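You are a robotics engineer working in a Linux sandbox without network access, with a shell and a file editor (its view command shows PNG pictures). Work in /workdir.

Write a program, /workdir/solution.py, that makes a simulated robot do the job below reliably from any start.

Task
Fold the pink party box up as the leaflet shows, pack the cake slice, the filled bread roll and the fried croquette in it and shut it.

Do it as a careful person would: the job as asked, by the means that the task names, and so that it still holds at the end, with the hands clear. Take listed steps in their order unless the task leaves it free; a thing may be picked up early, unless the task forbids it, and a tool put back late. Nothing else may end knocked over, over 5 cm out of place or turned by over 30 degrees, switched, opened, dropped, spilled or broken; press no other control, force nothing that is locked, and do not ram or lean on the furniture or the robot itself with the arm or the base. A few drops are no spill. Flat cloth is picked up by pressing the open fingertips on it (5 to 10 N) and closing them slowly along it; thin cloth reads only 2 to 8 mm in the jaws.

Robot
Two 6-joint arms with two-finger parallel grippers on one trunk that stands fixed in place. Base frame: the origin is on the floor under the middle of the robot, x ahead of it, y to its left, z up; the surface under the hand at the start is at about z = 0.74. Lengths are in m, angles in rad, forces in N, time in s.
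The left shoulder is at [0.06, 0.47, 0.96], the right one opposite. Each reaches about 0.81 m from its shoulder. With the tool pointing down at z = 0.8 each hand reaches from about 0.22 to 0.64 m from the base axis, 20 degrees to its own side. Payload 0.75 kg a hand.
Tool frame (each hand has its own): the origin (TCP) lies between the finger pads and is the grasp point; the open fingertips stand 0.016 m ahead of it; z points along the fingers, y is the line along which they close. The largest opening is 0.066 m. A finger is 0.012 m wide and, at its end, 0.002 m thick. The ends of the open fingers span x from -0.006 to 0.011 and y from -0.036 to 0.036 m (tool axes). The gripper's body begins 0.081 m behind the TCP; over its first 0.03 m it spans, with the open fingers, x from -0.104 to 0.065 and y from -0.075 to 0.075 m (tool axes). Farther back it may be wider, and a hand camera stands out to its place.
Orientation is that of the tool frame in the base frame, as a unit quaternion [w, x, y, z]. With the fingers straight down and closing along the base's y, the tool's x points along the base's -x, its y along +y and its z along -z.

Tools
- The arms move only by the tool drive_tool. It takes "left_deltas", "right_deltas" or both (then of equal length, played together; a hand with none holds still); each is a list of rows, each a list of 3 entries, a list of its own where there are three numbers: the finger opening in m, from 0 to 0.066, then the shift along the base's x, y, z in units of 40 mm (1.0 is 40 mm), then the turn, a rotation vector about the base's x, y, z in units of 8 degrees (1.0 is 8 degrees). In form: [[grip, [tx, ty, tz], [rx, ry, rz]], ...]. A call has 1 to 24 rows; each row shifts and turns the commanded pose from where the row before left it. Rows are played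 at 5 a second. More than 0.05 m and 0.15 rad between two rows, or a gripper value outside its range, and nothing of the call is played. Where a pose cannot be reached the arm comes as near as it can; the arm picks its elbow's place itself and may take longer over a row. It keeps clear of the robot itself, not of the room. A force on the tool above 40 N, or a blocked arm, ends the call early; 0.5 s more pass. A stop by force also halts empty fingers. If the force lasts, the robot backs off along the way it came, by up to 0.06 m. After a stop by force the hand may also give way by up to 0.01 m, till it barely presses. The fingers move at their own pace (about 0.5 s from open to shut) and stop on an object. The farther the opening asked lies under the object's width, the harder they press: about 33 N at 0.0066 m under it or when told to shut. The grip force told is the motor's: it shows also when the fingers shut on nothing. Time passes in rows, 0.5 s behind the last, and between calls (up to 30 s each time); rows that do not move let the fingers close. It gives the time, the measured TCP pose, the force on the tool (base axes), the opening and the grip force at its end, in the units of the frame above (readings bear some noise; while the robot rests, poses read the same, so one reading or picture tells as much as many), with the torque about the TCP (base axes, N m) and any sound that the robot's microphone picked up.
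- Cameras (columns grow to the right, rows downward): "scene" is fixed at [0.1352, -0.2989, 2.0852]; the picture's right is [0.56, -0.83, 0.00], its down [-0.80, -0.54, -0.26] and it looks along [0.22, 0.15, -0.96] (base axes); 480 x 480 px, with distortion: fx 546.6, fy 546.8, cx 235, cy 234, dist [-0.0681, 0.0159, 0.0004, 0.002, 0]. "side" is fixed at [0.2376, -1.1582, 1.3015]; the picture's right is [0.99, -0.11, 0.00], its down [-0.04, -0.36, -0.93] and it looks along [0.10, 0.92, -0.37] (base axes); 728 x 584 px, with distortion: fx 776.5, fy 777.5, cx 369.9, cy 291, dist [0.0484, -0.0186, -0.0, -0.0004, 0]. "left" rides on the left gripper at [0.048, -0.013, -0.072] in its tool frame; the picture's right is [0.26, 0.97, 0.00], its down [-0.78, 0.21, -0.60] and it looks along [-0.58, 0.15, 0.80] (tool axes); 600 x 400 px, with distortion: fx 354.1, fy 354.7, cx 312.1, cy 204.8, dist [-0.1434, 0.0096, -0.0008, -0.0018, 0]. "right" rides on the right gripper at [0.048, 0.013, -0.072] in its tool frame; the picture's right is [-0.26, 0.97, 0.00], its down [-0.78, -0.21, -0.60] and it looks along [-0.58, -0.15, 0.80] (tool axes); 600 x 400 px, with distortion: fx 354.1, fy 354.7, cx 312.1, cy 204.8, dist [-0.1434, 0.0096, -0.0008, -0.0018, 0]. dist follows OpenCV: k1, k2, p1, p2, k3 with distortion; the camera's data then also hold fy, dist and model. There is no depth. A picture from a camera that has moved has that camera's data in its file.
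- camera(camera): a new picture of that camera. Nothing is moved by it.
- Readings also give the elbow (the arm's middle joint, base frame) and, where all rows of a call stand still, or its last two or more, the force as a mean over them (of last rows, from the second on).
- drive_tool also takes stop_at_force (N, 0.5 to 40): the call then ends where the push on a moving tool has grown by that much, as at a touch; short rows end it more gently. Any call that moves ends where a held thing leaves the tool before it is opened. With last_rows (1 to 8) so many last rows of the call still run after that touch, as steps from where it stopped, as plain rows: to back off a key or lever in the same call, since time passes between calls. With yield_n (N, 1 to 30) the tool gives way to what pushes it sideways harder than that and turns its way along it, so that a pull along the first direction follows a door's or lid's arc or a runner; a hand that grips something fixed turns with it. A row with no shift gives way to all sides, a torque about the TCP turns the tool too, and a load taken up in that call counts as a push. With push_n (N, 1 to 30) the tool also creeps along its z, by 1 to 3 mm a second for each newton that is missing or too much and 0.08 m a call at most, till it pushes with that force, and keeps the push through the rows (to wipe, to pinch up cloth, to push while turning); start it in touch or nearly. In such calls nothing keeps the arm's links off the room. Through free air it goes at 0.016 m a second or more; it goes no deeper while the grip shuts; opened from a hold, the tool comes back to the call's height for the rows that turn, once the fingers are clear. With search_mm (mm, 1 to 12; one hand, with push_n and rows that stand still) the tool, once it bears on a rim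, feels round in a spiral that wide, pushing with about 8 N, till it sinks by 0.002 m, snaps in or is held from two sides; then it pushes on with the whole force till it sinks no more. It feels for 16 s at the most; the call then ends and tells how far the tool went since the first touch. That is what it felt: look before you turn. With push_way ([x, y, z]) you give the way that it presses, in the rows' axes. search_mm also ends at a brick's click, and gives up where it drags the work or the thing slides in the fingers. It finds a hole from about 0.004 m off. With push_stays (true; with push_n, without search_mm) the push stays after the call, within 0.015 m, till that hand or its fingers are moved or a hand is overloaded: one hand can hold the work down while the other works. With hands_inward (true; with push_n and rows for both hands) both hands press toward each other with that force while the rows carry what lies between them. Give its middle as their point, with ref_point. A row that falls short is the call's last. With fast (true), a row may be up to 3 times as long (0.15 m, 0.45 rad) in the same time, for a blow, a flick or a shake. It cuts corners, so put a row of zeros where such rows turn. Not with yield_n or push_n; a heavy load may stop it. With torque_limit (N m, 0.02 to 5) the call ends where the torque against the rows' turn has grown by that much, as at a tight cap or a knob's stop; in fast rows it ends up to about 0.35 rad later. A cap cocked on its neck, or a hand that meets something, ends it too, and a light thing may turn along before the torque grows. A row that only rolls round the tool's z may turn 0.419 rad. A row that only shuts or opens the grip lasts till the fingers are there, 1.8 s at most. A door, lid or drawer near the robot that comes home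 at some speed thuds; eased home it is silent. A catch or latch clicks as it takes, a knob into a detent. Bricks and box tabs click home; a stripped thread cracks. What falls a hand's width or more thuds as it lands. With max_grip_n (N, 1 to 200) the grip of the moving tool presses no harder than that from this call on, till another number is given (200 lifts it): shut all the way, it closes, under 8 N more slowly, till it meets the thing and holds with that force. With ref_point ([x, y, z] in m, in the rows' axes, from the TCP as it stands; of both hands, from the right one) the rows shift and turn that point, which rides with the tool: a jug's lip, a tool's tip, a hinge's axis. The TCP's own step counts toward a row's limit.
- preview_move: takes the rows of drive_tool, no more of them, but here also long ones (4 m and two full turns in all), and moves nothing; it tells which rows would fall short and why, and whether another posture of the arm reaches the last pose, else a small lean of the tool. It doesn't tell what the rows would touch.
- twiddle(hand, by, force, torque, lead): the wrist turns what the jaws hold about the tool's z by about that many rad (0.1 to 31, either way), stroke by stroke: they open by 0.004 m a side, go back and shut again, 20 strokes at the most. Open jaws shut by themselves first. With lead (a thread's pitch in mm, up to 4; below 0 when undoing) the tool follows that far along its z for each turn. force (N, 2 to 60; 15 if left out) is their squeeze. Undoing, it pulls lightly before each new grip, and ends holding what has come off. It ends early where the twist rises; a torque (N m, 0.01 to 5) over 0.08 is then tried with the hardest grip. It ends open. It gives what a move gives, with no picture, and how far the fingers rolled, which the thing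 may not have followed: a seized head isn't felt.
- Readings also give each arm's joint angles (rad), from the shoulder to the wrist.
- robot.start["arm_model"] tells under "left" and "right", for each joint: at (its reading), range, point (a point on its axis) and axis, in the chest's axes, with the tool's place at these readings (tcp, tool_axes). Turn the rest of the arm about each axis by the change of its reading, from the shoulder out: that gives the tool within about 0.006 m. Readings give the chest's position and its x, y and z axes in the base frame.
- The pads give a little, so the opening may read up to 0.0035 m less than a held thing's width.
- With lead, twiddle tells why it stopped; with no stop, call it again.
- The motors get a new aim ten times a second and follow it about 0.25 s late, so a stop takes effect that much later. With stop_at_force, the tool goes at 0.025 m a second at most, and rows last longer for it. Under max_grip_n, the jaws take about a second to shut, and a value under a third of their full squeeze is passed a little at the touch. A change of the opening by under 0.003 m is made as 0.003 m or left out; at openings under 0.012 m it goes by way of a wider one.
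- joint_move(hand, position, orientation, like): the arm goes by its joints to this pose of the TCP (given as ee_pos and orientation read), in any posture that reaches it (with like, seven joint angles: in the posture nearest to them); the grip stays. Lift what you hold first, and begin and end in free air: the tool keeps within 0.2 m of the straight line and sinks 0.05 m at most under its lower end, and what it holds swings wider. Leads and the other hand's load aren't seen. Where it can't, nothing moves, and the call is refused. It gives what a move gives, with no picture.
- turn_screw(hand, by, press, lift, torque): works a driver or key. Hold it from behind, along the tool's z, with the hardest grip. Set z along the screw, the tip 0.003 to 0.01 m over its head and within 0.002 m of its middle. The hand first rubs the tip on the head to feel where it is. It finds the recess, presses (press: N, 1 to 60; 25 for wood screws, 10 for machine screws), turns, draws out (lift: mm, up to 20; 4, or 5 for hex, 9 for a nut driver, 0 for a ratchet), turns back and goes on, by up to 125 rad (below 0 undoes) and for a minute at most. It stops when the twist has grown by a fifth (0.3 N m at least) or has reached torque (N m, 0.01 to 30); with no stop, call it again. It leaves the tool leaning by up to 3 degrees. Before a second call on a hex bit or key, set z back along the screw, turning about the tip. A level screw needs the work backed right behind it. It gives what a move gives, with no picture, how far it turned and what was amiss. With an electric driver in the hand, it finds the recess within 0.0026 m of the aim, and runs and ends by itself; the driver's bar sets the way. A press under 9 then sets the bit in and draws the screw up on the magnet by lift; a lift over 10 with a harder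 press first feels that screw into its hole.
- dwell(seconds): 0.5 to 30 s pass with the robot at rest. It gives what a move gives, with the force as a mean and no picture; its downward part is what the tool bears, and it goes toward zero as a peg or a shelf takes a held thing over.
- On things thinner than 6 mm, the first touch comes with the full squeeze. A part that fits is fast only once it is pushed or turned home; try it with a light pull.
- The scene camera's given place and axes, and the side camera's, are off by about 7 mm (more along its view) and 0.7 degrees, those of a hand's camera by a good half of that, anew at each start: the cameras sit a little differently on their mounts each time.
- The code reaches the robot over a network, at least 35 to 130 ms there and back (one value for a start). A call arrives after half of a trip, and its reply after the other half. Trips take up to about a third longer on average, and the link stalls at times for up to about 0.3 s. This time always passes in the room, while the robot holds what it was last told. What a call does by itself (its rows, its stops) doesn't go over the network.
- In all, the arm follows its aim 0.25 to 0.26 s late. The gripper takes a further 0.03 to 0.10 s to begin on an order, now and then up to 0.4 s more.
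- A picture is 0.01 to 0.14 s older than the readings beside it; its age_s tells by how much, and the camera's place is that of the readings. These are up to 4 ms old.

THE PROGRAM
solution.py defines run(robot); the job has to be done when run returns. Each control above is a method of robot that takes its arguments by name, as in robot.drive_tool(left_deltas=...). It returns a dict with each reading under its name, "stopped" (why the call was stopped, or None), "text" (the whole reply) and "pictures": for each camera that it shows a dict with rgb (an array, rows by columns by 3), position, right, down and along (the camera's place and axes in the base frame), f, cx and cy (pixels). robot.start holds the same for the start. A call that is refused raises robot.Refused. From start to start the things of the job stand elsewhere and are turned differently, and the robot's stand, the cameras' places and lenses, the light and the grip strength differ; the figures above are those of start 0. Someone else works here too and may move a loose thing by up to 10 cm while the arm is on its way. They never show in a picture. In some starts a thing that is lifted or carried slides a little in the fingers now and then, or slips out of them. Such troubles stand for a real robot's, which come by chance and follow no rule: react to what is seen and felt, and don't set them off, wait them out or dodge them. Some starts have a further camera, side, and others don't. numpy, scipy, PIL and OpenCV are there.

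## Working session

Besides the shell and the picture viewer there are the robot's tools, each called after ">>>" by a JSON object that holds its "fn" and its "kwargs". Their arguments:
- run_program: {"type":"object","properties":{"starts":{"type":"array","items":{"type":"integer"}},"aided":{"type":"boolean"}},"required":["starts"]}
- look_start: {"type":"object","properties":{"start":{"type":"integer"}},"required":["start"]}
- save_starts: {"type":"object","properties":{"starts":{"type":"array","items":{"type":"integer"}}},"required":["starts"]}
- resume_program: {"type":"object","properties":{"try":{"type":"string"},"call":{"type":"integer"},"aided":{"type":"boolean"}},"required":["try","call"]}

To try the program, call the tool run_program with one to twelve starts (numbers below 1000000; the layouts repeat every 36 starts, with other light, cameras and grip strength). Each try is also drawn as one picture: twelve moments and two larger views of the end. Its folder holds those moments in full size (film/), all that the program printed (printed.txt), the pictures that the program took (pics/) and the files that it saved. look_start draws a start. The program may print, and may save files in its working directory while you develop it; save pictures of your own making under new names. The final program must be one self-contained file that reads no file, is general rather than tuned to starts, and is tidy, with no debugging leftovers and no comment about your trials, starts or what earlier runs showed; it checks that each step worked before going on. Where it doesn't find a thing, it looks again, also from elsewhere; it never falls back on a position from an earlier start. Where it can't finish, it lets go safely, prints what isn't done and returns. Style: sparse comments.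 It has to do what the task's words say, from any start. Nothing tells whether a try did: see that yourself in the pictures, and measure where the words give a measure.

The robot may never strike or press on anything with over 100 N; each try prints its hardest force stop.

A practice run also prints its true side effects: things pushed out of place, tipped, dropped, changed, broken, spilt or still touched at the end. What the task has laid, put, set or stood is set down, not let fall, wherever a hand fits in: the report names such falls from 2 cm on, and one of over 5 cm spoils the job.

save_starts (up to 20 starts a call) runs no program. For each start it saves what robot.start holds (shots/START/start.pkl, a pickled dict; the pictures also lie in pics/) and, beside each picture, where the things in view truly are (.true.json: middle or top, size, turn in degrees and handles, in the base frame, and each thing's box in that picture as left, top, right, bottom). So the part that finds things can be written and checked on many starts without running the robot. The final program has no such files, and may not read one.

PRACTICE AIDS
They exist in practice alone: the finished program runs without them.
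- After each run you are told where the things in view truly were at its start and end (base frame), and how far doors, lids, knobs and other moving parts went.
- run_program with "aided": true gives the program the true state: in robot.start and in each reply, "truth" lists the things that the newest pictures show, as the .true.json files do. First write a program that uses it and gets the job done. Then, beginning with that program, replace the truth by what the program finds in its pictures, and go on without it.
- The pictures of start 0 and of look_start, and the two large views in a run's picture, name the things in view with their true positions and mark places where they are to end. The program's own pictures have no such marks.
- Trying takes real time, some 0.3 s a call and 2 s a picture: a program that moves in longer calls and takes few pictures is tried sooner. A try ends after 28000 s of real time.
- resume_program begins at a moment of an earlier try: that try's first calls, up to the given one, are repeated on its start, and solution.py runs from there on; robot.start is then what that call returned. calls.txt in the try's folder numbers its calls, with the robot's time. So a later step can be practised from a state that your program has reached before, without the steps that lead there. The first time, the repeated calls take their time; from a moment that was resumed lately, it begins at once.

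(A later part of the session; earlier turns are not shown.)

```bash
cd /workdir && cat dev/base.py
```

```text
class Bench(Motion):
    """Keeps track of the box and the foods, and moves them about the table."""
    SPOTS = {'base': [(0, 15), (0, -30)], 'back': [(0, 90)], 'lid': [(0, 165), (0, 230)], 'front': [(0, -100)], 'inner': [(0, -165)],
             ('side', 1): [(105, 0)], ('side', -1): [(-105, 0)]}

    def __init__(self, robot, start):
        super().__init__(robot, start)
        self.estimate, self.table, self.white, self.foods, self.outcomes = Estimate(), None, {}, {}, [{}]

    @property
    def box(self):
        return self.estimate.box

    @property
    def angles(self):
        return self.estimate.angles

    def raised(self):
        return [name for name, (R, _) in panel_frames(self.angles).items() if R[2, 2] < 0.99]

    def things(self, box, but=()):
        """Points on the raised panels and on the foods."""
        return np.vstack([panel_points(box, self.angles, [name for name in self.raised() if name not in but]),
                          *(food.points for kind, food in self.foods.items() if kind not in but)])

    def move(self, goals):
        top = max(panel_points(self.box, {**self.angles, **angles}, PANELS)[:, 2].max() for angles in self.outcomes)
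        self.travel(goals, max(top - TABLE + 28, 90))

    def parked(self, arm, y=480):
        return np.array([300, y * arm.side, TABLE + 200]), down(X), OPEN

    def picture(self, arm=None):
        name = arm.name if arm else 'scene'
        reply = self.robot.camera(camera=name)
        if arm:
            arm.read(reply)
        picture = self.estimate.place(Picture(reply['pictures'][name], arm))
        if name not in self.white:
            self.white[name] = picture.table_colour()
        picture.balance(self.white[name])
        return picture

    def explain(self, pictures, shift):
        """Fit the likeliest outcome of the last step to the pictures. Gives how many rim samples agree and how many don't."""
        fits = []
        for angles in self.outcomes:
            estimate = copy.deepcopy(self.estimate)
            estimate.loosen(Estimate.BOX, (shift, shift, shift / 3))
            estimate.loosen(np.r_[Estimate.OFFSET['left'], Estimate.OFFSET['right']], 0.04 * D)
            estimate.loosen(Estimate.FOLDS, np.where(np.abs(estimate.x[Estimate.FOLDS]) > 5, shift / 2, 0))
            estimate.fold(angles)
            agree, differ = np.sum([estimate.fit(picture) for picture in pictures], 0)
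            fits.append((agree - 2 * differ - 8 * bool(fits), agree, differ, estimate))
        _, agree, differ, estimate = max(fits, key=lambda fit: fit[0])
        self.fits = fits  #DEV
        if agree > 3 * differ:
            self.estimate, self.outcomes = estimate, [{}]
            for arm in self.arms:
                arm.correct(estimate.x[Estimate.OFFSET[arm.name]])
        return agree, differ

    def views(self, arm, target, height):
        """The poses from which the arm's camera sees the target between the fingers."""
        options = []
        for bulk in range(0, 360, 30):
            for way, deg in [(0, 0)] + [(way, deg) for way in range(0, 360, 45) for deg in (17, 34)]:
                R = lean(heading(way), deg) @ down(heading(bulk))
                ray = R @ (-sin(22), 0, cos(22))
                p = target + ray * (height - 88 * R[2, 2]) / ray[2] - R @ (45, 0, -88)
                if p[0] > 270 and p[1] * arm.side > -200:
                    options.append(Option(arm, [(p, R, OPEN)], bulk=heading(bulk)).rate(self.table, [np.zeros((0, 3))]))
        return [o for o in options if o.margin > 14]

    def lookout(self, arm, target):
        wanted = target + (-70, 190 * arm.side, 0)
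        options = [o for o in self.views(arm, target, 220) if (o.p - target)[1] * arm.side > 130]
        if not options:
            return self.parked(arm)
        return min(options, key=lambda o: np.linalg.norm((o.p - wanted)[:2]) - 150 * o.bulk @ heading(-30 * arm.side)).poses[0]

    def find_box(self, picture, yaws):
        score, *pose = self.estimate.search(picture, yaws)
        if score > 0.4:
            self.estimate.put(Estimate.BOX, pose, (12, 12, 3))
            self.estimate.fit(picture)
        return score > 0.4

    def inspect(self, shift=5):
        """Look the box over with all cameras, and search for it if it isn't as expected."""
        for attempt in range(4):
            self.move({arm: self.lookout(arm, self.box(0, 40)) for arm in self.arms})
            pictures = [self.picture(), self.picture(self.left), self.picture(self.right)]
            agree, differ = self.explain(pictures, shift)
            if agree > 3 * differ:
                return
            if attempt:
                self.move({arm: self.parked(arm, 400 + 60 * attempt) for arm in self.arms})
                pictures = [self.picture()]
            self.find_box(pictures[0], self.box.yaw + np.arange(-45, 46, 3))
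        raise Trouble('the box is not found')

    def confirm(self, planned, *arms):
        """Check from where the hands are that the box still lies as planned, and refine its pose."""
        agree, differ = self.explain([self.picture(arm) for arm in arms], 4)
        if agree <= 3 * differ + 20:
            agree, differ = self.explain([self.picture()], 4)
        if 0 < differ >= agree / 3 or not self.box.near(planned, 14, 5):
            raise Trouble('the box has moved')

    def calibrate(self):
        """Look at the blank in postures far apart until the cameras' places on the hands are known."""
        for arm, other in (self.arms, self.arms[::-1]):
            options = self.views(arm, self.box(0, 30), 110)
            joints, taken = np.array([arm.kin.inverse(o.p, o.R) for o in options]) * [1, 1, 1, 1, 1, 0.4], []
            while options and len(taken) < 7 and self.estimate.P.diagonal()[Estimate.CAMERA[arm.name][:3]].max() > 1.2:
                taken.append(np.linalg.norm(joints[:, None] - (joints[taken] if taken else joints.mean(0)), axis=2).min(1).argmax())
                self.move({arm: options[taken[-1]].poses[0], other: self.parked(other)})
                self.explain([self.picture(arm)], 0)

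    def survey(self):
        """Find the blank, the table and the foods, and calibrate the arms and cameras on the blank."""
        self.estimate, self.table = Estimate(), None
        for y in (480, 600, 330):
            self.move({arm: self.parked(arm, y) for arm in self.arms})
            picture = self.picture()
            if self.find_box(picture, range(-180, 180, 4)):
                break
        else:
            raise Trouble('the blank is not found')
        self.table = Table(picture, self.estimate.silhouette(picture, self.estimate.x)[0])
        self.inspect(0)
        self.calibrate()
        self.move({arm: self.parked(arm) for arm in self.arms})
        agree, differ = self.explain([self.picture()], 0)
        if agree <= 8 * differ:
            raise Trouble('the blank has moved')
        self.table = Table(picture, self.estimate.silhouette(picture, self.estimate.x)[0])
        self.find_foods()

    def find_foods(self):
        found, spots = {}, [(x, y) for y in (-250, -80, -380) for x in (350, 520)]
        for spot in [None, *spots]:
            if spot:
                options = self.views(self.right, np.r_[spot, TABLE], 200)
                self.move({self.left: self.parked(self.left), self.right: max(options, key=lambda o: -o.R[2, 2]).poses[0]})
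            else:
                self.move({arm: self.parked(arm, 560) for arm in self.arms})
            for picture in [self.picture()] + ([self.picture(self.right)] if spot else []):
                found = {**{f.kind: f for f in find_foods(picture, self.table)}, **found}
            if len(found) == len(Food.SIZES):
                self.foods = found
                return
        raise Trouble('not found: ' + ', '.join(kind for kind in Food.SIZES if kind not in found))

    def approach(self, options, planned):
        """Bring the hands to just over their first poses, checking on the way that the box is still there."""
        height = max(max(o.p[2] for o in options) - TABLE + 30, self.things(planned)[:, 2].max(initial=0) - TABLE + 28, 90)
        goals = {o.arm: (o.arm.above(o.p, o.R, height), o.R, o.grip) for o in options}
        self.move({arm: goals.get(arm) or self.parked(arm) for arm in self.arms})
        self.confirm(planned, *goals)
        self.go({o.arm: [at(planned.carried(self.box, o.p) + Z * 15)] for o in options}, step=25, free=True)

    def press(self, spots, force):
        self.go({arm: [at(p + Z * 5, step=6), at(p - Z, push=-Z * 3, step=3)] for arm, p in spots.items()})
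        if any(arm.tip[2] > p[2] + 7 for arm, p in spots.items()):
            raise Trouble('something is in the way of the fingers')
        self.go({arm: [at(arm.tip, push=-Z * force)] for arm in spots})

    def footing(self, box):
        """The margin that the box leaves to the table's edge, the leaflet and the foods beside it."""
        points = panel_points(box, self.angles, PANELS)
        beside = [f.gap(points) - 8 for f in self.foods.values() if not self.box.near(Pose(*f.centre[:2], self.box.yaw), 80, 1)]
        return min(box(*MIDDLE)[0] - self.table.near - 22, self.table.room(points) + 4, *beside)

    def drag(self, goal):
        """Slide the box towards that pose under the fingertips of both hands, or of one while the other can't reach it."""
        box = self.box
        spin = wrap(goal.yaw - box.yaw)
        if abs(spin) > 55:
            middle = next((p for p in np.linspace((400, 170, TABLE), (280, 170, TABLE), 13)
                           if self.table.room(p[None]) > 268), np.array([280, 170, TABLE]))
            goal = centred(middle, box.yaw + 45 * np.sign(spin) * (np.linalg.norm(box(*MIDDLE) - middle) < 35))
        elif min(self.table.room(panel_points(box.towards(goal, t), self.angles, PANELS)) for t in (0.25, 0.5, 0.75)) < 0:
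            goal = centred(goal(*MIDDLE), box.yaw)
        things, half, options = [self.things(box), self.things(goal)], box.towards(goal, 0.5), []
        for arm in self.arms:
            for spot in [(*spot, 3) for name, spots in self.SPOTS.items() if name not in self.raised() for spot in spots]:
                margin = min(box(*spot)[0], goal(*spot)[0]) - self.table.near
                for deg, bulk in ((deg, bulk) for deg in (20, 34) for bulk in (0, 60, -60)):
                    R = lean(heading(home(arm, half(*spot))), deg) @ down(heading(bulk))
                    poses = [(b(*spot), b.R @ half.R.T @ R, 0) for b in (box, goal)]
                    cost = deg / 10 + abs(bulk) / 30 + np.linalg.norm(spot - MIDDLE) / 60
                    options.append(Option(arm, poses, cost, spot=np.array(spot), margin=margin, shared=1).rate(self.table, things))
        margin, *hands = choose(options, options, lambda a, b: a.arm is self.left and np.linalg.norm(a.spot - b.spot) >= 135
                                and min((p[0] - q[0])[1] for p, q in zip(a.poses, b.poses)) > 90)
        if margin < 3:
            hands = [o for o in ranked(options) if np.linalg.norm(o.spot - MIDDLE) < 120 and o.margin > 0][:1]
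        if not hands:
            raise Trouble('the box is out of reach')
        self.note('drag', goal, margin, hands)  #DEV
        self.approach(hands, box)
        path = [self.box.towards(goal, t) for t in np.linspace(0, 1, 5)]
        self.press({o.arm: path[0](*o.spot) for o in hands}, 7)
        self.estimate.put(Estimate.BOX, np.r_[goal.c[:2], goal.yaw], (12, 12, 3 if len(hands) == 2 else 10))
        self.go({o.arm: [at(np.r_[b(*o.spot)[:2], o.arm.tip[2]], b.R @ box.R.T @ o.R, push=5 * unit(b(*o.spot) - a(*o.spot) + 1e-6) - Z * 7, step=10)
                         for a, b in zip(path, path[1:])] + [at(push=-Z * 7), at(), at(goal(*o.spot) + Z * 20, step=10)] for o in hands})
        self.inspect(0)

    def plan(self, box, step):
        """step(box) gives the worker's and the holder's options, the worked panels, and angles that these pass through."""
        workers, holders, worked, states = step(box)
        things, now = self.things(box, worked), panel_points(box, self.angles, worked)
        swept = np.vstack([things] + [panel_points(box, {**self.angles, **angles}, worked) for angles in states])
        margin, worker, holder = choose([o.rate(self.table, [things], now) for o in workers],
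                                        [o.rate(self.table, [swept], now) for o in holders], lambda a, b: a.line == b.line)
        return min(margin, self.footing(box)), worker, holder

    def arrange(self, step, usual):
        """Drag the box to where a step can be done, at or near its usual pose; gives the hands' options there."""
        goal, wanted = None, 8
        for _ in range(12):
            margin, *hands = self.plan(self.box, step) if self.box.near(usual, 90, 17) else [-np.inf]
            if margin >= wanted:
                self.note('plan', self.box, margin, hands)  #DEV
                return hands
            if goal:
                self.drag(goal)
                continue
            best = -np.inf
            for dx, dy, spin in sorted(np.mgrid[-60:61:20, -40:41:40, -10:11:10].reshape(3, -1).T, key=lambda d: np.linalg.norm(d * (1, 1, 3))):
                pose = Pose(usual.c[0] + dx, usual.c[1] + dy, usual.yaw + spin)
                margin = self.plan(pose, step)[0] if self.footing(pose) > best + 1 else -np.inf
                if margin > best + 1:
                    best, goal = margin, pose
                if best >= 12:
                    break
            self.note('goal', goal, best, [])  #DEV
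            if best < 0:
                break
            wanted = min(wanted, best - 4)
        raise Trouble('no place is found for the next step')

    def engage(self, step, usual, force=20):
        """Hold the box down with one hand and bring the other to its place; gives that one's option."""
        worker, holder = self.arrange(step, usual)
        planned = self.box
        self.approach([worker, holder], planned)
        self.press({holder.arm: planned.carried(self.box, holder.p)}, force)
        self.confirm(planned, worker.arm)
        return worker

    def grasps(self, food, askew):
        """Ways to take a food: the fingertips' place, the hand's orientation, the width between the pads and a cost."""
        ways = {'cake slice': [(90, 42, 0), (0, 54, 6)], 'croquette': [(90, 24, 0), (60, 28, 8), (120, 28, 8), (0, 58, 14)],
                'bread roll': [(a, 51, 0) for a in range(0, 180, 20)]}[food.kind]
        for angle, width, cost in ways:
            for flip in (0, 180) if askew or not cost else ():
                closing = rot(Z, angle + flip) @ food.axis
                for tilt in (0, 12, -12, 24, -24, 33, -33, 40, -40):
                    R = rot(closing, tilt) @ frame(-Z, closing)
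                    p = food.centre + Z * food.height / 2 + R[:, 2] * (food.height / 2 - food.height / 4 - 3 * sin(abs(tilt))) / cos(tilt)
                    yield p, R, width, cost + abs(tilt) / 8 + max(-(R @ (-sin(22), 0, cos(22)))[2] * -20 + 15, 0)

    def carry(self, kind, options, height, before_placing):
        """Take a food to another place with the right hand. options(food) gives the rated ways."""
        arm, planned = self.right, None
        for _ in range(3):
            best = ranked(options(self.foods[kind]))[:1]
            if not best or best[0].margin < -3:
                raise Trouble(f'no way is found to move the {kind}')
            o = best[0]
            if planned and np.linalg.norm(o.p - planned.p) < 25 and np.linalg.norm(rotvec(o.R @ planned.R.T)) < 0.5:
                break
            planned = o
            self.move({arm: (o.p - o.R[:, 2] * 75 + o.R[:, 0] * 12, o.R, OPEN), self.left: self.lookout(self.left, self.box(0, 60))})
            seen = [f for f in find_foods(self.picture(arm), self.table, o.p[:2], (70, 70), 1) if f.kind == kind]
            if not seen:
                raise Trouble(f'the {kind} has moved')
            self.foods[kind] = min(seen, key=lambda f: np.linalg.norm(f.centre - o.p))
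        else:
            raise Trouble(f'the {kind} keeps moving')
        self.note('carry', o.place, o.margin, [o])  #DEV
        (p, R, grip), (p1, R1, grip1) = o.poses
        self.go({arm: [at(p - R[:, 2] * 35, R, grip)]}, step=20, free=True)
        self.go({arm: [at(p, step=8)]})
        try:
            self.go({arm: [at(grip=0)]}, hold=7, max_grip_n=4)
            if abs(arm.width - o.width) > 7:
                raise Trouble(f'the {kind} is not held well')
            self.go({arm: [at(p + Z * height, step=12), at(p1 + Z * height, R1)]}, step=20, free=True)
            p1 = before_placing(p1)
            self.go({arm: [at(p1 + Z * height), at(p1 + Z * min(height, 15), step=12), at(p1, step=5)]})
            if arm.width < o.width - 9:
                raise Trouble(f'the {kind} has slipped')
        except Trouble:
            if arm.width > 15:
                self.go({arm: [at(np.r_[arm.tip[:2], p[2] + height]), at(p + Z * height, R), at(p + Z * 2, step=10)]}, step=20)
            self.go({arm: [at(grip=OPEN)]}, hold=2, max_grip_n=200)
            raise
        self.go({arm: [at(grip=grip1)]}, hold=3, max_grip_n=200)
        self.go({arm: [at(p1 - R1[:, 2] * 30, step=10), at(p1 - R1[:, 2] * 75 + Z * 10), at(p1 - R1[:, 2] * 75 + R1[:, 0] * 12 + Z * 10, grip=OPEN)]})
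        seen = [f for f in find_foods(self.picture(arm), self.table, p1[:2], (70, 70), 1) if f.kind == kind]
        if not seen:
            raise Trouble(f'the {kind} is not where it was put')
        self.foods[kind] = seen[0]

    def transfers(self, food, places, floor, askew):
        """Rated options that take the food to one of these places, each a Food with a cost."""
        things, options = [self.things(self.box, [food.kind])], []
        for p, R, width, cost in self.grasps(food, askew):
            for place, extra in places:
                spin = frame(Z, place.axis) @ frame(Z, R[:, 0] * [1, 1, 0] if food.kind == 'bread roll' else food.axis).T
                poses = [(p, R, min(width + 20, OPEN)), (place.centre + spin @ (p - food.centre) + Z * floor, spin @ R, min(width + 7, OPEN))]
                options.append(Option(self.right, poses, cost + extra, width=width, place=place).rate(self.table, things))
        return options
```

```bash
cd /workdir && cat dev/job.py
```

```text
def arc(hinge, out, deg, r, t=0):
    """The point r from the crease and t outside the middle of a panel folded by deg."""
    return hinge + (out * cos(deg) + Z * sin(deg)) * r + (out * sin(deg) - Z * cos(deg)) * t


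def on_roll(box, angles, r):
    return on_panel(box, 'inner', dict(zip(('front', 'top', 'inner'), angles)), 0, -131.5 - r)


def on_lid(box, angles, r, x=0, inside=0):
    return on_panel(box, 'lid', dict(zip(('back', 'lid'), angles)), x, 124.6 + r, inside)


def ear_way(box, s, e, R, peak=140, r=45, grip=40):
    """Waypoints that roll the outer fingertip round an ear's crease, low down so that the side stays upright."""
    u, v = box.x * s, box.y * e
    hinge = box(s * 84, e * 63.2, 17)
    corners = [R @ (k, np.sign(R[:, 1] @ u) * t, 0) for k in (-6, 6) for t in (0, 2)]
    way, p, angles = [], None, np.linspace(peak, -45, 13)
    for a, b in zip(angles, np.r_[angles[1:], -55]):
        n = u * cos((a + b) / 2) + v * sin((a + b) / 2)
        corner = min(corners, key=lambda c: c @ n) * [1, 1, 0]
        if p is None:
            p = hinge + (v * cos(a) - u * sin(a)) * r + n * 1.5 - corner
        way.append(at(p + pad(R, u, grip), R, grip, push=-n * (a + 30) / 40))
        p = hinge + rot(Z, (b - a) * s * e) @ (p + corner - hinge) - corner
    return [at(way[-1][0] + u * 12 - v * 8, R, grip)] + way[::-1]


def roll_way(box, R):
    """Waypoints for the inner finger to curl the front over the ears, while the outer one comes to back the wall."""
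    out, way = -box.y, []
    for front, curl in ((35, 16), (48, 28), (60, 40), (69, 50), (75, 62), (79, 76), (82, 90), (85, 104), (87, 118), (89, 132),
                        (90, 146), (90, 160), (90, 172)):
        angles, total = (front, curl / 2, curl / 2), front + curl
        if total < 112:
            p = on_roll(box, angles, 56.5) - Z * 17 + out * 9
        else:
            p = on_roll(box, angles, 43) + out * 2 * (total < 180) + Z * 6 * abs(R[2, 0])
        grip = min(OPEN, (box(0, -68) - p) @ out + np.interp(total, (185, 215), (24, 0))) if total > 170 else OPEN
        way.append(at(p - pad(R, out, grip), R, grip, push=arc(0, out, min(total, 190), 0, -np.interp(total, (60, 180, 230), (1, 4, 3)))))
    return [at(way[0][0] + out * 20, R, OPEN)] + way


def wing_way(box):
    """Waypoints that lift the lid by its near wing and so crease the back wall."""
    return [at(on_lid(box, angles, 68, -72, 26), lean(-box.y, sum(angles) * 0.38) @ down(box.y), 0)
            for angles in ((0, 0), (10, 4), (25, 8), (45, 12), (66, 12))]


def lid_way(box, path, depth=-1.5, force=1.5):
    """Waypoints for the inner finger to push the lid over, while the other one backs the rear wall."""
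    R, way = lean(box.y, 38) @ down(box.x), []
    for angles in path:
        if angles[0] < 65:
            p, push = on_lid(box, angles, 124) - Z * 30 - box.y * 4, -box.y * force
        else:
            inward = arc(0, box.y, sum(angles), 0, -1)
            p, push = on_lid(box, angles, 50 / sin(max(angles[1], 58))) + inward * depth, inward * force
        way.append(at(p + pad(R, -box.y), R, OPEN, push))
    return way


class Job(Bench):
    FAR_SIDE, NEAR_SIDE, WALLS, LID = Pose(360, 135, 12), Pose(410, 90, 10), Pose(390, 60, 3), Pose(400, -118, 0)
    SLOTS = {'cake slice': (35, -6), 'bread roll': (-36, -3), 'croquette': (-3, 38)}
    ASIDE = -255

    def holds(self, spots):
        """Ways to press on one of these spots with shut fingers."""
        return [Option(a, [(p, lean(heading(home(a, p) + way), deg) @ down(heading(home(a, p) + bulk)), 0)], cost + deg / 10,
                       line=line, margin=p[0] - self.table.near)
                for a in self.arms for line, p, cost in spots
                for way, deg in [(0, 10)] + [(way, deg) for way in (-60, -30, 0, 30, 60) for deg in (22, 34)]
                for bulk in (50, 95, 140, 180, 220, 265, 310)]

    def pushers(self, hinges, out, length, last):
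        """Ways to push a panel's edge with the pad of the outer finger, up to last(hinge)."""
        along, options = np.cross(Z, out), []
        for arm, (line, hinge), tilt, tip_in, bulk in product(self.arms, hinges, (-30, -20, -10, 10, 20, 30), (12, 17), (-1, 1)):
            R = rot(Z, 12 * np.sign(tilt)) @ lean(along, tilt) @ lean(out, tip_in) @ down(along * bulk)
            poses = [(p + pad(R, out, grip), R, grip) for p, grip in ((arc(hinge, out, 0, length + 10), OPEN), last(hinge))]
            inset = (hinge + out * length)[0] - self.table.near
            options.append(Option(arm, poses, abs(line) / 20 + abs(tilt) / 10 + (17 - tip_in) / 3,
                                  line=line, reach=555, margin=max(inset - 14, -inset - 4)))
        return options

    def lift_edge(self, arm, hinge, out, length, top, force=11):
        """Lift a panel off the table by the friction on its edge, so that it stays ajar. Gives the felt crease."""
        edge = arc(hinge, out, 0, length, 1.5)
        self.go({arm: [at(edge + out * 10 + Z * 3, step=5), at(edge + out * 10, push=-Z * 2.5, step=3),
                       at(edge, push=-Z * 2.5 - out * 3, step=4), at(push=-Z * 2.5 - out * force)]})
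        miss = arm.tip - edge
        felt = hinge + out * np.clip(miss @ out + 2, -8, 8) + Z * np.clip(miss[2], -4, 4)
        self.go({arm: [at(push=-Z * k - out * force) for k in (1.2, 0)] +
                      [at(arc(hinge, out, a, length, 1.5), push=-out * force) for a in (2, 6, *np.linspace(14, top, 4))]})
        self.go({arm: [at(arc(felt, out, top * 0.6, length + 6, 1.5)), at(arc(felt, out, 0, length + 8, -4), step=8)]})
        return felt

    def fold_over(self, worker, name, hinge, out, length, top, hold):
        """Lift a panel, get beneath it, and hold it folded to top so that it springs back to where it should stand."""
        arm, R = worker.arm, worker.R
        hinge = hinge + pad(R, out) + Z * 6 * abs(R[2, 0])
        if self.angles[name] < 12:
            hinge = self.lift_edge(arm, hinge, out, length, 42)

        def over(a, push):
            grip = np.interp(a, (80, 150), (OPEN, 16))
            return at(arc(hinge, out, a, length - 14, 1.5) + pad(R, out, grip - OPEN), grip=grip, push=arc(0, out, a, 0, -push))

        way = [at(arc(hinge, out, 0, length + 6, 1.5) + Z * 2, step=4), at(arc(hinge, out, 0, length - 1, 1.5) + Z * 2, push=-out * 3, step=4)]
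        way += [at(arc(hinge, out, a, length, 1.5) + R[:, 2] * 12, push=-out * 5) for a in range(18, 72, 9)]
        self.go({arm: way + [over(a, np.interp(a, (140, 170), (4, 11))) for a in np.linspace(80, top, 9)]}, hold=hold)
        self.go({arm: [over(a, 0) for a in np.linspace(top - 10, 80, 4)] +
                      [at(arc(hinge, out, 72, length - 5, 3)), at(arc(hinge, out, 76, length + 20, 3))]})

    def fold_side(self, s):
        side, ears, lines = ('side', s), [('ear', s, 1), ('ear', s, -1)], (-45, 0, 45)

        def step(box):
            out = box.x * s
            return (self.pushers([(y, box(s * 81.5, y, 1.5)) for y in lines], out, 58.2, lambda c: (arc(c, out, 165, 44), 16)),
                    self.holds([(y, box(-s * 50, y + d, 3), abs(d) / 5) for y in lines for d in (-20, 0, 20) if abs(y + d) < 50]),
                    [side, *ears], [{side: 135}])

        worker = self.engage(step, self.FAR_SIDE if s > 0 else self.NEAR_SIDE)
        self.outcomes = [{side: a, **dict.fromkeys(ears, e)} for a, e in ((92, -35), (92, -15), (60, -15), (20, 0), (0, 0))]
        self.fold_over(worker, side, self.box(s * 81.5, worker.line, 1.5), self.box.x * s, 58.2, 167, 30)

    def fold_ear(self, s, e):
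        ear = 'ear', s, e

        def step(box):
            options = []
            for arm, tilt, bulk in product(self.arms, (24, 30), (-1, 1)):
                way = ear_way(box, s, e, lean(box.y * e, tilt) @ down(box.y * bulk))
                options.append(Option(arm, [way[i][:3] for i in (0, 4, 9, -1)], abs(tilt - 28) / 10))
            return (options, self.holds([(0, box(-s * x, -e * y, 3), y / 10) for x in (0, 25, 50) for y in (-20, 0, 20, 40)]),
                    [('side', s), ear], [{ear: a} for a in (45, 90, 135)])

        worker = self.engage(step, self.WALLS)
        self.outcomes = [{ear: a} for a in (85, 40, 0, -35)]
        arm, way, u = worker.arm, ear_way(self.box, s, e, worker.R), self.box.x * s
        self.go({arm: way}, hold=12)
        self.go({arm: [at(*point[:3]) for point in way[-2:-7:-1]] + [at(way[-6][0] + Z * 70)]})
        if e < 0:
            p = self.box(s * 83, -25, 42) + pad(worker.R, u, 40)
            self.go({arm: [at(p + u * 28 + Z * 35), at(p + u * 28), at(p, push=-u * 2, step=8)]}, hold=2)
            self.go({arm: [at(p + u * 12, step=8), at(p + u * 12 + Z * 45)]})

    def raise_front(self):
        def step(box):
            return (self.pushers([(0, box(0, -128, 1.5))], -box.y, 60, lambda _: (on_roll(box, (70, 25, 25), 45), OPEN)),
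                    self.holds([(0, box(x, y, 3), abs(x) / 10 + y / 10) for x in (-30, 0, 30) for y in (0, 20, 40)]),
                    ['front', 'top', 'inner'], [dict(front=70, top=25, inner=25)])

        worker = self.engage(step, self.WALLS)
        self.outcomes = [dict(front=a, top=b, inner=b) for a, b in ((41, 10), (15, 8), (0, 8), (0, 0))]
        arm, R, box, out = worker.arm, worker.R, self.box, -self.box.y
        hinge = self.lift_edge(arm, box(0, -128, 1.5) + pad(R, out) + Z * 6 * abs(R[2, 0]), out, 60, 52)
        shift = hinge - box(0, -128, 1.5)
        way = [at(arc(hinge, out, 0, 66, 1.5) + Z * 2, step=4), at(arc(hinge, out, 0, 58, 1.5) + Z * 2, push=-out * 2, step=4)]
        way += [at(on_roll(box, a, 56.5) + shift + R[:, 2] * 12, push=-out * 2) for a in ((3, 10, 10), (8, 15, 15), (15, 19, 19), (25, 22, 22), (37, 24, 24))]
        way += [at(on_roll(box, a, 44) + shift, push=-out * 2) for a in ((50, 25, 25), (62, 26, 26), (72, 27, 27), (82, 28, 28))]
        self.go({arm: way}, hold=2)
        self.go({arm: [at(on_roll(box, a, 44) + shift) for a in ((62, 22, 22), (45, 16, 16))] + [at(on_roll(box, (30, 10, 10), 70) + shift + Z * 20)]})

    def roll_front(self):
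        """Curl the front over the ears, then squeeze and rock the double wall until its tabs click into their slots."""
        def step(box):
            options = []
            for arm, tilt, bulk in product(self.arms, (-20, -10, 0, 10, 20), (-1, 1)):
                way = roll_way(box, lean(box.x, tilt) @ down(box.x * bulk))
                options.append(Option(arm, [way[i][:3] for i in (0, 8, -1)], abs(tilt) / 10, reach=570))
            return (options, self.holds([(0, box(x, y, 3), abs(x) / 10 + y / 10) for x in (-30, 0, 30) for y in (20, 35, 50)]),
                    ['front', 'top', 'inner', ('ear', 1, -1), ('ear', -1, -1)], [dict(front=90, top=45, inner=45)])

        worker = self.engage(step, self.WALLS)
        self.outcomes = [dict(front=a, top=b, inner=b) for a, b in ((90, 90), (85, 60), (60, 45), (45, 15))]
        self.outcomes[0].update({('side', s): 90 for s in (-1, 1)} | {('ear', s, -1): 90 for s in (-1, 1)})
        arm, R, box, clicks = worker.arm, worker.R, self.box, self.clicks
        self.go({arm: roll_way(box, R)})
        for _ in range(3):
            self.go({arm: [at(grip=32), at(box(0, -59, 14), lean(box.y, -7) @ R, step=6)]})
            self.go({arm: [at(grip=0)]}, hold=4)
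            for tilt in (0, 7):
                self.go({arm: [at(R=lean(box.y, tilt) @ R)]}, hold=1)
            self.locked = arm.width < 12 and self.clicks > clicks
            self.go({arm: [at(R=R, grip=30)]}, hold=2)
            if self.locked:
                self.go({arm: [at(box(0, -63, 85)), at(box(0, -60, 80), grip=0)]}, hold=2, free=True)
                self.go({arm: [at(box(0, -60, 61), push=-Z * 20, step=5)]}, hold=2)
                self.go({arm: [at(), at(box(0, -63, 85))]})
                break

    def fold_wing(self, s):
        wing = 'wing', s

        def step(box):
            out = box.x * s
            return (self.pushers([(0, box(s * 77.2, 201, 1.5))], out, 49.8, lambda c: (arc(c, out, 165, 36), 16)),
                    self.holds([(0, box(-s * x, 201 + d, 3), abs(d) / 5 + (55 - x) / 10) for x in (25, 40, 55) for d in (-20, 0, 20)]),
                    [wing], [{wing: 135}])

        worker = self.engage(step, self.LID)
        self.outcomes = [{wing: a} for a in (98, 60, 20, 0)]
        self.fold_over(worker, wing, self.box(s * 77.2, 201, 1.5), self.box.x * s, 49.8, 163, 25)

    def fold_flap(self):
        """Only part way: the flap's spring against the front wall is what keeps the lid shut."""
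        def step(box):
            lines = (-30, 0, 30)
            return (self.pushers([(x, box(x, 247.1, 1.5)) for x in lines], box.y, 49.6, lambda c: (arc(c, box.y, 120, 36), 38)),
                    self.holds([(x, box(x + d, y, 3), abs(d) / 5) for x in lines for d in (-15, 0, 15) for y in (135, 150)]),
                    ['flap'], [{'flap': 120}])

        worker = self.engage(step, self.LID)
        self.outcomes = [{'flap': a} for a in (70, 45, 20, 0)]
        self.fold_over(worker, 'flap', self.box(worker.line, 247.1, 1.5), self.box.y, 49.6, 118, 25)

    def set_aside(self, kind):
        food, table = self.foods[kind], self.table
        others = [f for f in self.foods.values() if f is not food]
        taken = np.vstack([panel_points(self.box, self.angles, PANELS)] + [f.points for f in others])
        spots = [np.array([x, y, TABLE]) for x in range(260, 561, 20) for y in range(self.ASIDE - 25, -460, -20)
                 if x > table.near + 50 and y > table.right + 50]
        spots = [p for p in spots if table.room(p[None]) > 70 and np.linalg.norm((taken - p)[:, :2], axis=1).min() > 62]
        if not spots:
            raise Trouble(f'no room is found for the {kind}')
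        spot = min(spots, key=lambda p: np.linalg.norm(p - food.centre) + 2 * max(p[0] - 500, 0))
        places = [(Food(kind, spot, heading(a)), abs(sin(a)) * 4) for a in range(0, 360, 45)]
        clear = all(f.gap(np.linspace(food.centre, spot, 30)) > 48 for f in others)
        self.carry(kind, lambda food: self.transfers(food, places, 1, True), 14 if clear else 42, lambda p: p)

    def packed(self, kind):
        x, y, _ = ((self.foods[kind].points - self.box.c) @ self.box.R).T
        return np.abs(x).max() < 71 and -48 < y.min() and y.max() < 60

    def pack(self, kind):
        box, others = self.box, [f for f in self.foods.values() if f.kind != kind]
        places = [(Food(kind, box(*self.SLOTS[kind]), box.x * way), 0) for way in (1, -1)]

        def aim(p):
            self.confirm(box, self.left)
            return box.carried(self.box, p)

        self.carry(kind, lambda food: self.transfers(food, places, 5, False), 76, aim)

    def lid_step(self, box):
        R = lean(-box.y, 36) @ down(box.x)
        low = min((R @ (x, y, 0) for x in (-6, 6) for y in (-2, 2)), key=lambda corner: corner[2])
        way = wing_way(box)[::4] + lid_way(box, ((25, 0), (62, 10), (90, 90)))
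        way[0] = (*way[0][:2], 36)
        return ([Option(self.left, [point[:3] for point in way], shared=1)], [Option(self.right, [(box(0, -63, 61) - low * [0, 1, 1], R, 0)])],
                list(PANELS), [])

    def shut_lid(self):
        worker, holder = self.arrange(self.lid_step, self.LID)
        arm, other, planned = worker.arm, holder.arm, self.box
        flat = self.angles['back'] < 15
        self.approach([worker, holder] if flat else [holder], planned)
        self.press({other: planned.carried(self.box, holder.p)}, 16)
        self.confirm(planned, other)
        self.outcomes = [dict(back=a, lid=b, flap=c) for a, b, c in ((89, 90, 87), (88, 75, 75), (80, 55, 65), (60, 30, 65), (26, 5, 70), (0, 0, 70))]
        box, out = self.box, self.box.y
        if flat:
            way = wing_way(box)
            self.go({arm: [at(way[0][0], step=8)]})
            self.go({arm: [at(grip=0)]}, hold=5, max_grip_n=6)
            self.go({arm: way}, step=15, hold=20)
            self.go({arm: [way[-2], at(grip=30)]}, hold=3, max_grip_n=200)
            self.go({arm: [at(arm.tip - way[-2][1][:, 2] * 70)]})
        p, R, grip, *_ = lid_way(box, [(25, 0)])[0]
        self.travel({arm: (p + out * 25, R, grip)}, 210)
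        self.go({arm: lid_way(box, ((25, 5), (45, 5), (62, 10), (70, 10), (85, 14), (90, 25), (90, 40), (90, 53)))})
        self.go({other: [at(other.tip), at(other.tip + Z * 5 - out * 2, step=3), at(box(0, -105, 80))]})
        self.go({arm: lid_way(box, [(90, 61)]), other: [at(box(0, -105, 125)), at(box(0, -73, 135))]})
        self.go({other: [at(box(0, y, z), push=out * 2, step=8) for y, z in ((-63, 105), (-51, 92))]})
        for y, z, lid in ((-52, 82, 66), (-54, 71, 76)):
            self.go({other: [at(box(0, y, z), push=out * 2, step=8)], arm: lid_way(box, [(90, lid)], 2, 4)})
        self.go({other: [at(box(0, -100, 92))]})
        self.go({arm: lid_way(box, ((90, 83), (90, 90)), 2, 4)})
        self.go({other: [at(box(0, -40, 92)), at(box(0, -40, 62), push=-Z * 4, step=6)]}, hold=10)
        self.go({arm: [at(arm.tip + Z * 60 + out * 10, step=10)], other: [at(other.tip), at(other.tip + Z * 60, step=10)]})

    def let_go(self):
        self.go({arm: [at(arm.tip, arm.R, max(arm.grip, 30))] for arm in self.arms}, hold=2, max_grip_n=200)

    def steps(self):
        """What is to be done: its name, how, and whether it is done."""
        def folded(name, least):
            return lambda: self.angles[name] > least

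        steps = [('find the things', self.survey, lambda: bool(self.foods))]
        steps += [('clear the table', lambda: self.set_aside(min(self.in_the_way(), key=lambda f: f.centre[1]).kind), lambda: not self.in_the_way())]
        steps += [('fold up a side', partial(self.fold_side, s), folded(('side', s), 75)) for s in (1, -1)]
        steps += [('fold in an ear', partial(self.fold_ear, s, e), folded(('ear', s, e), 60)) for e in (1, -1) for s in (1, -1)]
        steps += [('raise the front', self.raise_front, folded('front', 25)),
                  ('lock the front wall', self.roll_front, lambda: self.locked and self.angles['front'] > 80)]
        steps += [('fold a wing of the lid', partial(self.fold_wing, s), folded(('wing', s), 80)) for s in (1, -1)]
        steps += [('fold the flap of the lid', self.fold_flap, folded('flap', 55))]
        steps += [('pack the ' + kind, partial(self.pack, kind), partial(self.packed, kind)) for kind in self.SLOTS]
        return steps + [('shut the lid', self.shut_lid, lambda: self.angles['back'] + self.angles['lid'] > 172)]

    def in_the_way(self):
        return [f for f in self.foods.values() if f.centre[1] > self.ASIDE]

    def see_through(self, action, done):
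        troubles = 0
        for _ in range(7):
            if done() or troubles > 3:
                break
            try:
                action()
                if self.outcomes != [{}]:
                    self.inspect()
            except Trouble as trouble:
                print('trying again:', trouble)
                troubles += 1
                self.recover()
        return done()

    def recover(self):
        try:
            self.let_go()
            if self.foods:
                self.inspect()
                self.find_foods()
        except Trouble as trouble:
            print('while looking again:', trouble)

    locked = False


def run(robot):
    job = Job(robot, robot.start)
    steps = job.steps()
    while steps and job.see_through(*steps[0][1:]):
        steps.pop(0)
    if steps:
        print('not done:', ', '.join(name for name, _, _ in steps))
```

```bash
cd /workdir && cat dev/dbg.py sim.py build.py mont.py vt.py; ls runs | tail -8; ls old old/dev1
```

```text
import pickle, base64, sys, zlib, time, traceback
np.set_printoptions(precision=1,suppress=True,linewidth=200)
NAMES={'front':'front wall','top':'wall top','inner':'inner wall','back':'back wall','lid':'lid','flap':'lid flap'}
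for s_,n_ in((-1,'left'),(1,'right')):
    NAMES.update({('side',s_):n_+' side',('wing',s_):n_+' lid wing',('ear',s_,1):n_+' back ear',('ear',s_,-1):n_+' front ear'})
SHORT={k:''.join(w[0] for w in v.split()) if v!='lid' else 'lid' for k,v in NAMES.items()}
class Spy:
    def __init__(s,robot): s.robot=robot; s.n=0; s.T={}; s.cur={}; s.Refused=robot.Refused; s.last=None; s.side=False
    def note(s,r):
        s.n+=1; s.cur={t['name'].replace('pink party box ','').replace('pink party ',''):t for t in r.get('truth',[])}; s.T.update(s.cur); s.last=r; return r
    def camera(s,**k): return s.note(s.robot.camera(**k))
    def drive_tool(s,**k):
        try: r=s.note(s.robot.drive_tool(**k))
        except s.Refused: s.n+=1; raise
        extra=[l for l in r['text'].split('\n') if l and not l.startswith(('time','left_','right_','chest','left joints','right joints'))]
        if extra: print(f'#{s.n} !!',*extra)
        return r
class Dev(Job):
    shown={}; saved=[]
    def truth(s):
        T=s.robot.cur; o=''
        for k,n in NAMES.items():
            if n in T and abs(s.shown.get(n,0)-T[n]['now'])>=2: s.shown[n]=T[n]['now']; o+=f" {SHORT[k]}={T[n]['now']:.0f}"
        if 'box' in T:
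            b=T['box']; t=f" box={b['centre'][0]*1000:.0f},{b['centre'][1]*1000:.0f},{b['yaw']:.0f}"+(f" t{b['tilt']}" if b['tilt'] else '')
            if t!=s.shown.get('box'): o+=t; s.shown['box']=t
        return o
    def go(s,ways,**k):
        f=sys._getframe(1); name=f.f_code.co_name
        goal={a:next((w[0] for w in way[::-1] if w[0] is not None),a.aim()[0]) for a,way in ways.items()}
        super().go(ways,**k)
        if name!='travel':
            print(f"  #{s.robot.n} {name}",*[f"{a.name[0]}:e={np.round(a.tip-goal[a]).astype(int)} F={np.round(s.robot.last[a.name+'_wrist_force']).astype(int)} g={a.width:.0f}" for a in ways],'|'+s.truth())
            if name in FILM and s.robot.side: s.robot.camera(camera='side')
    def picture(s,arm=None):
        p=super().picture(arm); p.n=s.robot.n; return p
    def explain(s,pictures,shift):
        before=copy.deepcopy((s.estimate,s.outcomes)); r=super().explain(pictures,shift); T=s.robot.T; b=s.box
        s.saved.append(dict(before=before,shift=shift,pics=[(p.n,p.name,getattr(p,'q',None)) for p in pictures],T=copy.deepcopy(T),white=s.white,by=sys._getframe(1).f_code.co_name))
        o=f"#{s.robot.n} {sys._getframe(1).f_code.co_name} "+' '.join(f'{a}/{d}' for _,a,d,_ in s.fits)+f" at {b.c[0]:.0f},{b.c[1]:.0f},{b.yaw:.0f}"
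        if 'box' in T: o+=f" err {np.r_[b.c[:2]-np.array(T['box']['centre'][:2])*1000,wrap(b.yaw-T['box']['yaw'])]}"
        for k,v in s.angles.items():
            t=T.get(NAMES[k],{}).get('now')
            if any(k in x for x in before[1]) or t is not None and abs(t-v)>8: o+=f" {SHORT[k]}~{v:.0f}"+(f"({t:.0f})" if t is not None else '')
        print(o,'|'+s.truth()); return r
    def calibrate(s):
        super().calibrate(); E=s.estimate
        print('cal',*[f'{n} mount {E.x[E.CAMERA[n]][:3]}+-{np.sqrt(E.P.diagonal()[E.CAMERA[n]][:3])} dq {E.x[E.OFFSET[n]]/D}' for n in E.OFFSET])
    def food(s,f):
        t=[v for n,v in s.robot.T.items() if f.kind in n]
        return f"{f.kind[:4]} {f.centre[:2].round()}"+(f" err {f.centre[:2]-np.array(t[0]['centre'][:2])*1000} {(np.arctan2(f.axis[1],f.axis[0])/D-t[0]['yaw']+90)%180-90:.0f} t{t[0]['tilt']}" if t else '')
    def find_foods(s):
        super().find_foods(); print('table',s.table.near,s.table.right,'foods',*map(s.food,s.foods.values()))
    def carry(s,kind,*a):
        super().carry(kind,*a); print('carried',s.food(s.foods[kind]),'in box axes',((s.foods[kind].centre-s.box.c)@s.box.R)[:2])
    def note(s,what,pose,margin,hands):
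        if what=='carry': print('grasp',s.food(s.foods[pose.kind]))
        print(what,np.round(np.r_[pose.c[:2],pose.yaw]) if isinstance(pose,Pose) else pose and pose.centre[:2].round(),f'm={margin:.0f}',
              *[f"{o.arm.name[0]}:{o.margin:.0f}({o.why}) c={o.cost:.0f} z={o.R[:2,2].round(1)} b={-o.R[:2,0].round(1)} {getattr(o,'spot',o.line)}" for o in hands if o])
def run(robot):
    spy=Spy(robot); first=0
    if STATE:
        d,first,spy.n,spy.T,spy.side=pickle.loads(zlib.decompress(base64.b64decode(STATE))); job=Dev.__new__(Dev); thaw(job,d); job.robot=spy
    else:
        job=Dev(spy,robot.start); spy.side='side' in robot.start['pictures']
    steps=job.steps(); states={}
    try:
        for i in range(first,min(len(steps),LAST)):
            states[i]=(freeze(job),i,spy.n,copy.deepcopy(spy.T),spy.side); print(f'=== step {i} {steps[i][0]} from call {spy.n} cpu {time.process_time():.0f}')
            if not job.see_through(*steps[i][1:]): print('NOT DONE',steps[i][0]); break
        else:
            states[i+1]=(freeze(job),i+1,spy.n,copy.deepcopy(spy.T),spy.side); print('DONE at call',spy.n)
    except Exception: traceback.print_exc(file=sys.stdout); print('CRASH')
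    pickle.dump(states,open('state.pkl','wb'))
    for r in job.saved: r['before']=(r['before'][0].x,r['before'][0].P,r['before'][1])
    pickle.dump((job.saved,{k:robot.start[k] for k in robot.start if k not in('pictures',)}),open('looks.pkl','wb'))
def freeze(j):
    def d(o): return {k:v for k,v in o.__dict__.items() if k not in('kin','debug')}
    return copy.deepcopy(dict(job={k:v for k,v in j.__dict__.items() if k in('clicks','white','outcomes','locked')},arms=[(d(a),d(a.kin)) for a in j.arms],est=d(j.estimate),table=j.table and d(j.table),foods={k:d(f) for k,f in j.foods.items()}))
def thaw(j,s):
    def mk(c,d): o=c.__new__(c); o.__dict__.update(d); return o
    j.__dict__.update(s['job']); j.arms=j.left,j.right=[mk(Arm,dict(a,kin=mk(Kinematics,k))) for a,k in s['arms']]
    j.estimate=mk(Estimate,s['est']); j.table=s['table'] and mk(Table,s['table']); j.foods={k:mk(Food,f) for k,f in s['foods'].items()}
# offline planning check: perfect arms, true box pose, no physics
import sys,pickle,json,glob,os,time
os.system('python3 build.py out=/tmp/s%d.py'%os.getpid()); exec(open('/tmp/s%d.py'%os.getpid()).read())
class Fake(Dev):
    def __init__(s,k):
        st=pickle.load(open(f'shots/{k}/start.pkl','rb')); Job.__init__(s,Spy(type('R',(),{'Refused':KeyError})),st); s.T={}; s.rows=0; s.drags=0; s.seen=set()
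        for f in glob.glob(f'shots/{k}/pics/*.true.json'):
            for t in json.load(open(f))['things']: s.T[t['name']]=t
        E=s.estimate; sc=E.place(Picture(st['pictures']['scene'])); sc.balance(sc.table_colour()); b=s.T['pink party box']; tb=np.r_[np.array(b['centre'][:2])*1000,b['yaw']]
        E.put(E.BOX,E.search(sc,tb[2]+np.arange(-4,5,2))[1:],(12,12,3)); E.fit(sc); mask=E.silhouette(sc,E.x)[0]; sc.p[:2]+=tb[:2]-E.x[:2]; s.table=Table(sc,mask); E.put(E.BOX,tb,1)
        for kind in Food.SIZES:
            t=[v for n,v in s.T.items() if kind in n][0]; s.foods[kind]=Food(kind,np.array(t['centre'])*1000,heading(t['yaw']))
        for a in s.arms:
            def row(p,R,g,f,a=a,old=a.row):
                r=old(p,R,g,f); a.trace.append((p,R,g,a.aim_q.copy())); return r
            a.row=row
    def drive(s,**k):
        for a in s.arms: a.q=a.aim_q.copy(); a.tip,a.R=a.aim(); a.width=a.grip or s.holding
        s.clicks+=1; s.rows+=len(k.get('left_deltas') or k['right_deltas'])+3
    holding=0
    def go(s,ways,**k):
        for a in s.arms: a.trace=[]
        Job.go(s,ways,**k); name=sys._getframe(1).f_code.co_name; o={}
        if name=='travel': name='travel<'+sys._getframe(3).f_code.co_name
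        n=max(len(a.trace) for a in s.arms); things=s.things(s.box)
        for i in range(n):
            H=[Hand(*(a.trace[i][:3] if a.trace else (*a.aim(),a.grip))) for a in s.arms]
            m={'hands':min(H[0].gap(H[1].points),H[1].gap(H[0].points))-10}
            for a,h in zip(s.arms,H):
                if a.trace:
                    q=a.trace[i][3]; c=a.name[0]
                    m.update({c+'leaf':s.table.room(h.points),c+'plat':np.maximum(h.points[:,0]-184,h.points[:,2]-833).min()-10,c+'reach':600-a.kin.reach(h.p,h.R),c+'lim':np.min([q-a.kin.range[:,0],a.kin.range[:,1]-q])/D-2.5,c+'wrist':q[4]/D-4,c+'tab':h.body[:,2].min()-TABLE-3})
                    if name.startswith('travel') and i>4: m[c+'things']=h.gap(things)
            for kk,v in m.items():
                if v<o.get(kk,0): o[kk]=round(v,1)
        if o: print('   !',name,*[f'{a}={b}' for a,b in o.items()])
    def picture(s,arm=None): return None
    def explain(s,p,shift): s.estimate.fold(s.outcomes[0]); s.outcomes=[{}]; return 100,0
    def carry(s,kind,options,h,bp):
        global find_foods
        seq=[s.foods[kind]]; o=ranked(options(seq[0]))[:1]
        if o: seq.append(o[0].place); s.holding=o[0].width
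        find_foods=lambda *a:[seq.pop(0)]
        try: Job.carry(s,kind,options,h,bp)
        finally: s.holding=0
    def find_foods(s): pass
    def note(s,what,pose,margin,hands):
        s.drags+=what=='drag'
        if VERBOSE or margin<(0 if what=='carry' else 8): Dev.note(s,what,pose,margin,hands) if what!='carry' else print('carry',pose.kind,round(margin),hands[0].why,round(hands[0].cost))
VERBOSE='-v' in sys.argv
for k in [int(a) for a in sys.argv[1:] if a.isdigit()]:
    j=Fake(k); t0=time.time(); print(f'--- {k} near {j.table.near:.0f} right {j.table.right:.0f}'); j.inspect()
    for name,act,done in j.steps():
        if VERBOSE: print('==',name,round(time.time()-t0))
        if not j.see_through(act,done): print('NOT DONE',name); break
    print(f'--- {k}: drags {j.drags} robot {j.rows/5:.0f}s cpu {time.time()-t0:.0f}s',flush=True)
import sys,glob,pickle,base64,zlib,re
# build.py final | build.py [from=RUN_startN:STEP] [last=N] [film=a,b] [extra=file]
A=dict(a.split('=') for a in sys.argv[1:] if '=' in a)
parts=[open(f'dev/{n}.py').read() for n in ('core','model','see','plan','base','job')]
src='\n\n'.join(parts)
if 'final' in sys.argv:
    src=''.join(l for l in src.splitlines(True) if '#DEV' not in l)
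else:
    st=None
    if 'from' in A:
        r,k=A['from'].split(':'); s=pickle.load(open(f'runs/{r}/state.pkl','rb'))[int(k)]; st=base64.b64encode(zlib.compress(pickle.dumps(s))).decode(); print('resume',r,'call',s[2])
    src+=f"\nSTATE={st!r}\nLAST={A.get('last',99)}\nFILM={A.get('film','').split(',')}\n"+open('dev/dbg.py').read()+(open(f"dev/{A['extra']}.py").read() if 'extra' in A else '')
compile(src,'solution.py','exec'); open(A.get('out','solution.py'),'w').write(src)
import sys,glob,cv2,numpy as np,os
# usage: mont.py run cols scale name[:x0,y0,x1,y1] ...
run=sorted(glob.glob('runs/*'))[-1] if sys.argv[1]=='last' else (glob.glob(f'runs/{sys.argv[1]}_*') or glob.glob(f'runs/{sys.argv[1]}'))[0]
if os.path.exists("v/a.png"): os.remove("v/a.png")
cols=int(sys.argv[2]); W=int(sys.argv[3]); ims=[]
for a in sys.argv[4:]:
    n,_,c=a.partition(':')
    for f in sorted(glob.glob(f'{run}/pics/{n}.png') or glob.glob(f'{run}/{n}.png')):
        im=cv2.imread(f)
        if c: x0,y0,x1,y1=map(int,c.split(',')); im=im[y0:y1,x0:x1]
        im=cv2.resize(im,(W,int(W*im.shape[0]/im.shape[1])),interpolation=cv2.INTER_CUBIC if W>im.shape[1] else cv2.INTER_AREA)
        cv2.putText(im,os.path.basename(f)[:-4],(4,16),0,0.55,(0,255,255),2); ims.append(im)
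rows=[]
for i in range(0,len(ims),cols):
    r=ims[i:i+cols]; H=max(x.shape[0] for x in r)
    r=[np.pad(x,((0,H-x.shape[0]),(0,0),(0,0))) for x in r]+[np.zeros((H,W,3),np.uint8)]*(cols-len(r))
    rows.append(np.hstack(r))
cv2.imwrite('v/a.png',np.vstack(rows))
import sys,pickle,json,glob,time
STATE=None
for n in ['core','model','see']: exec(open(f'dev/{n}.py').read())
np.set_printoptions(precision=1,suppress=True,linewidth=160)
def draw(E,pic,k=1):
    im=cv2.resize(np.clip(pic.rgb[...,::-1],0,255).astype(np.uint8),None,fx=k,fy=k,interpolation=cv2.INTER_CUBIC)
    for p,a,l in zip(*E.debug[:3]):
        cv2.circle(im,tuple(np.round(((p+0.5)*k-0.5)*8).astype(int)),10,(0,200,0) if a else (0,0,255) if l else (255,128,0),-1,cv2.LINE_AA,3)
    return im
def truth(d):
    T={}
    for f in glob.glob(d+'/*.true.json'):
        for t in json.load(open(f))['things']: T[t['name']]=t
    return T
054_start0
055_start0
056_start0
057_start0
058_start0
059_start0
059_start27
059_start3
old:
dev1

old/dev1:
c1.py
core.py
dbg.py
e1.py
e10.py
e11.py
e2.py
e3.py
e4.py
e5.py
e6.py
e7.py
e8.py
e9.py
kin.py
model.py
ops.py
plan.py
see.py
t.py
x0.py
x1.py
x2.py
```

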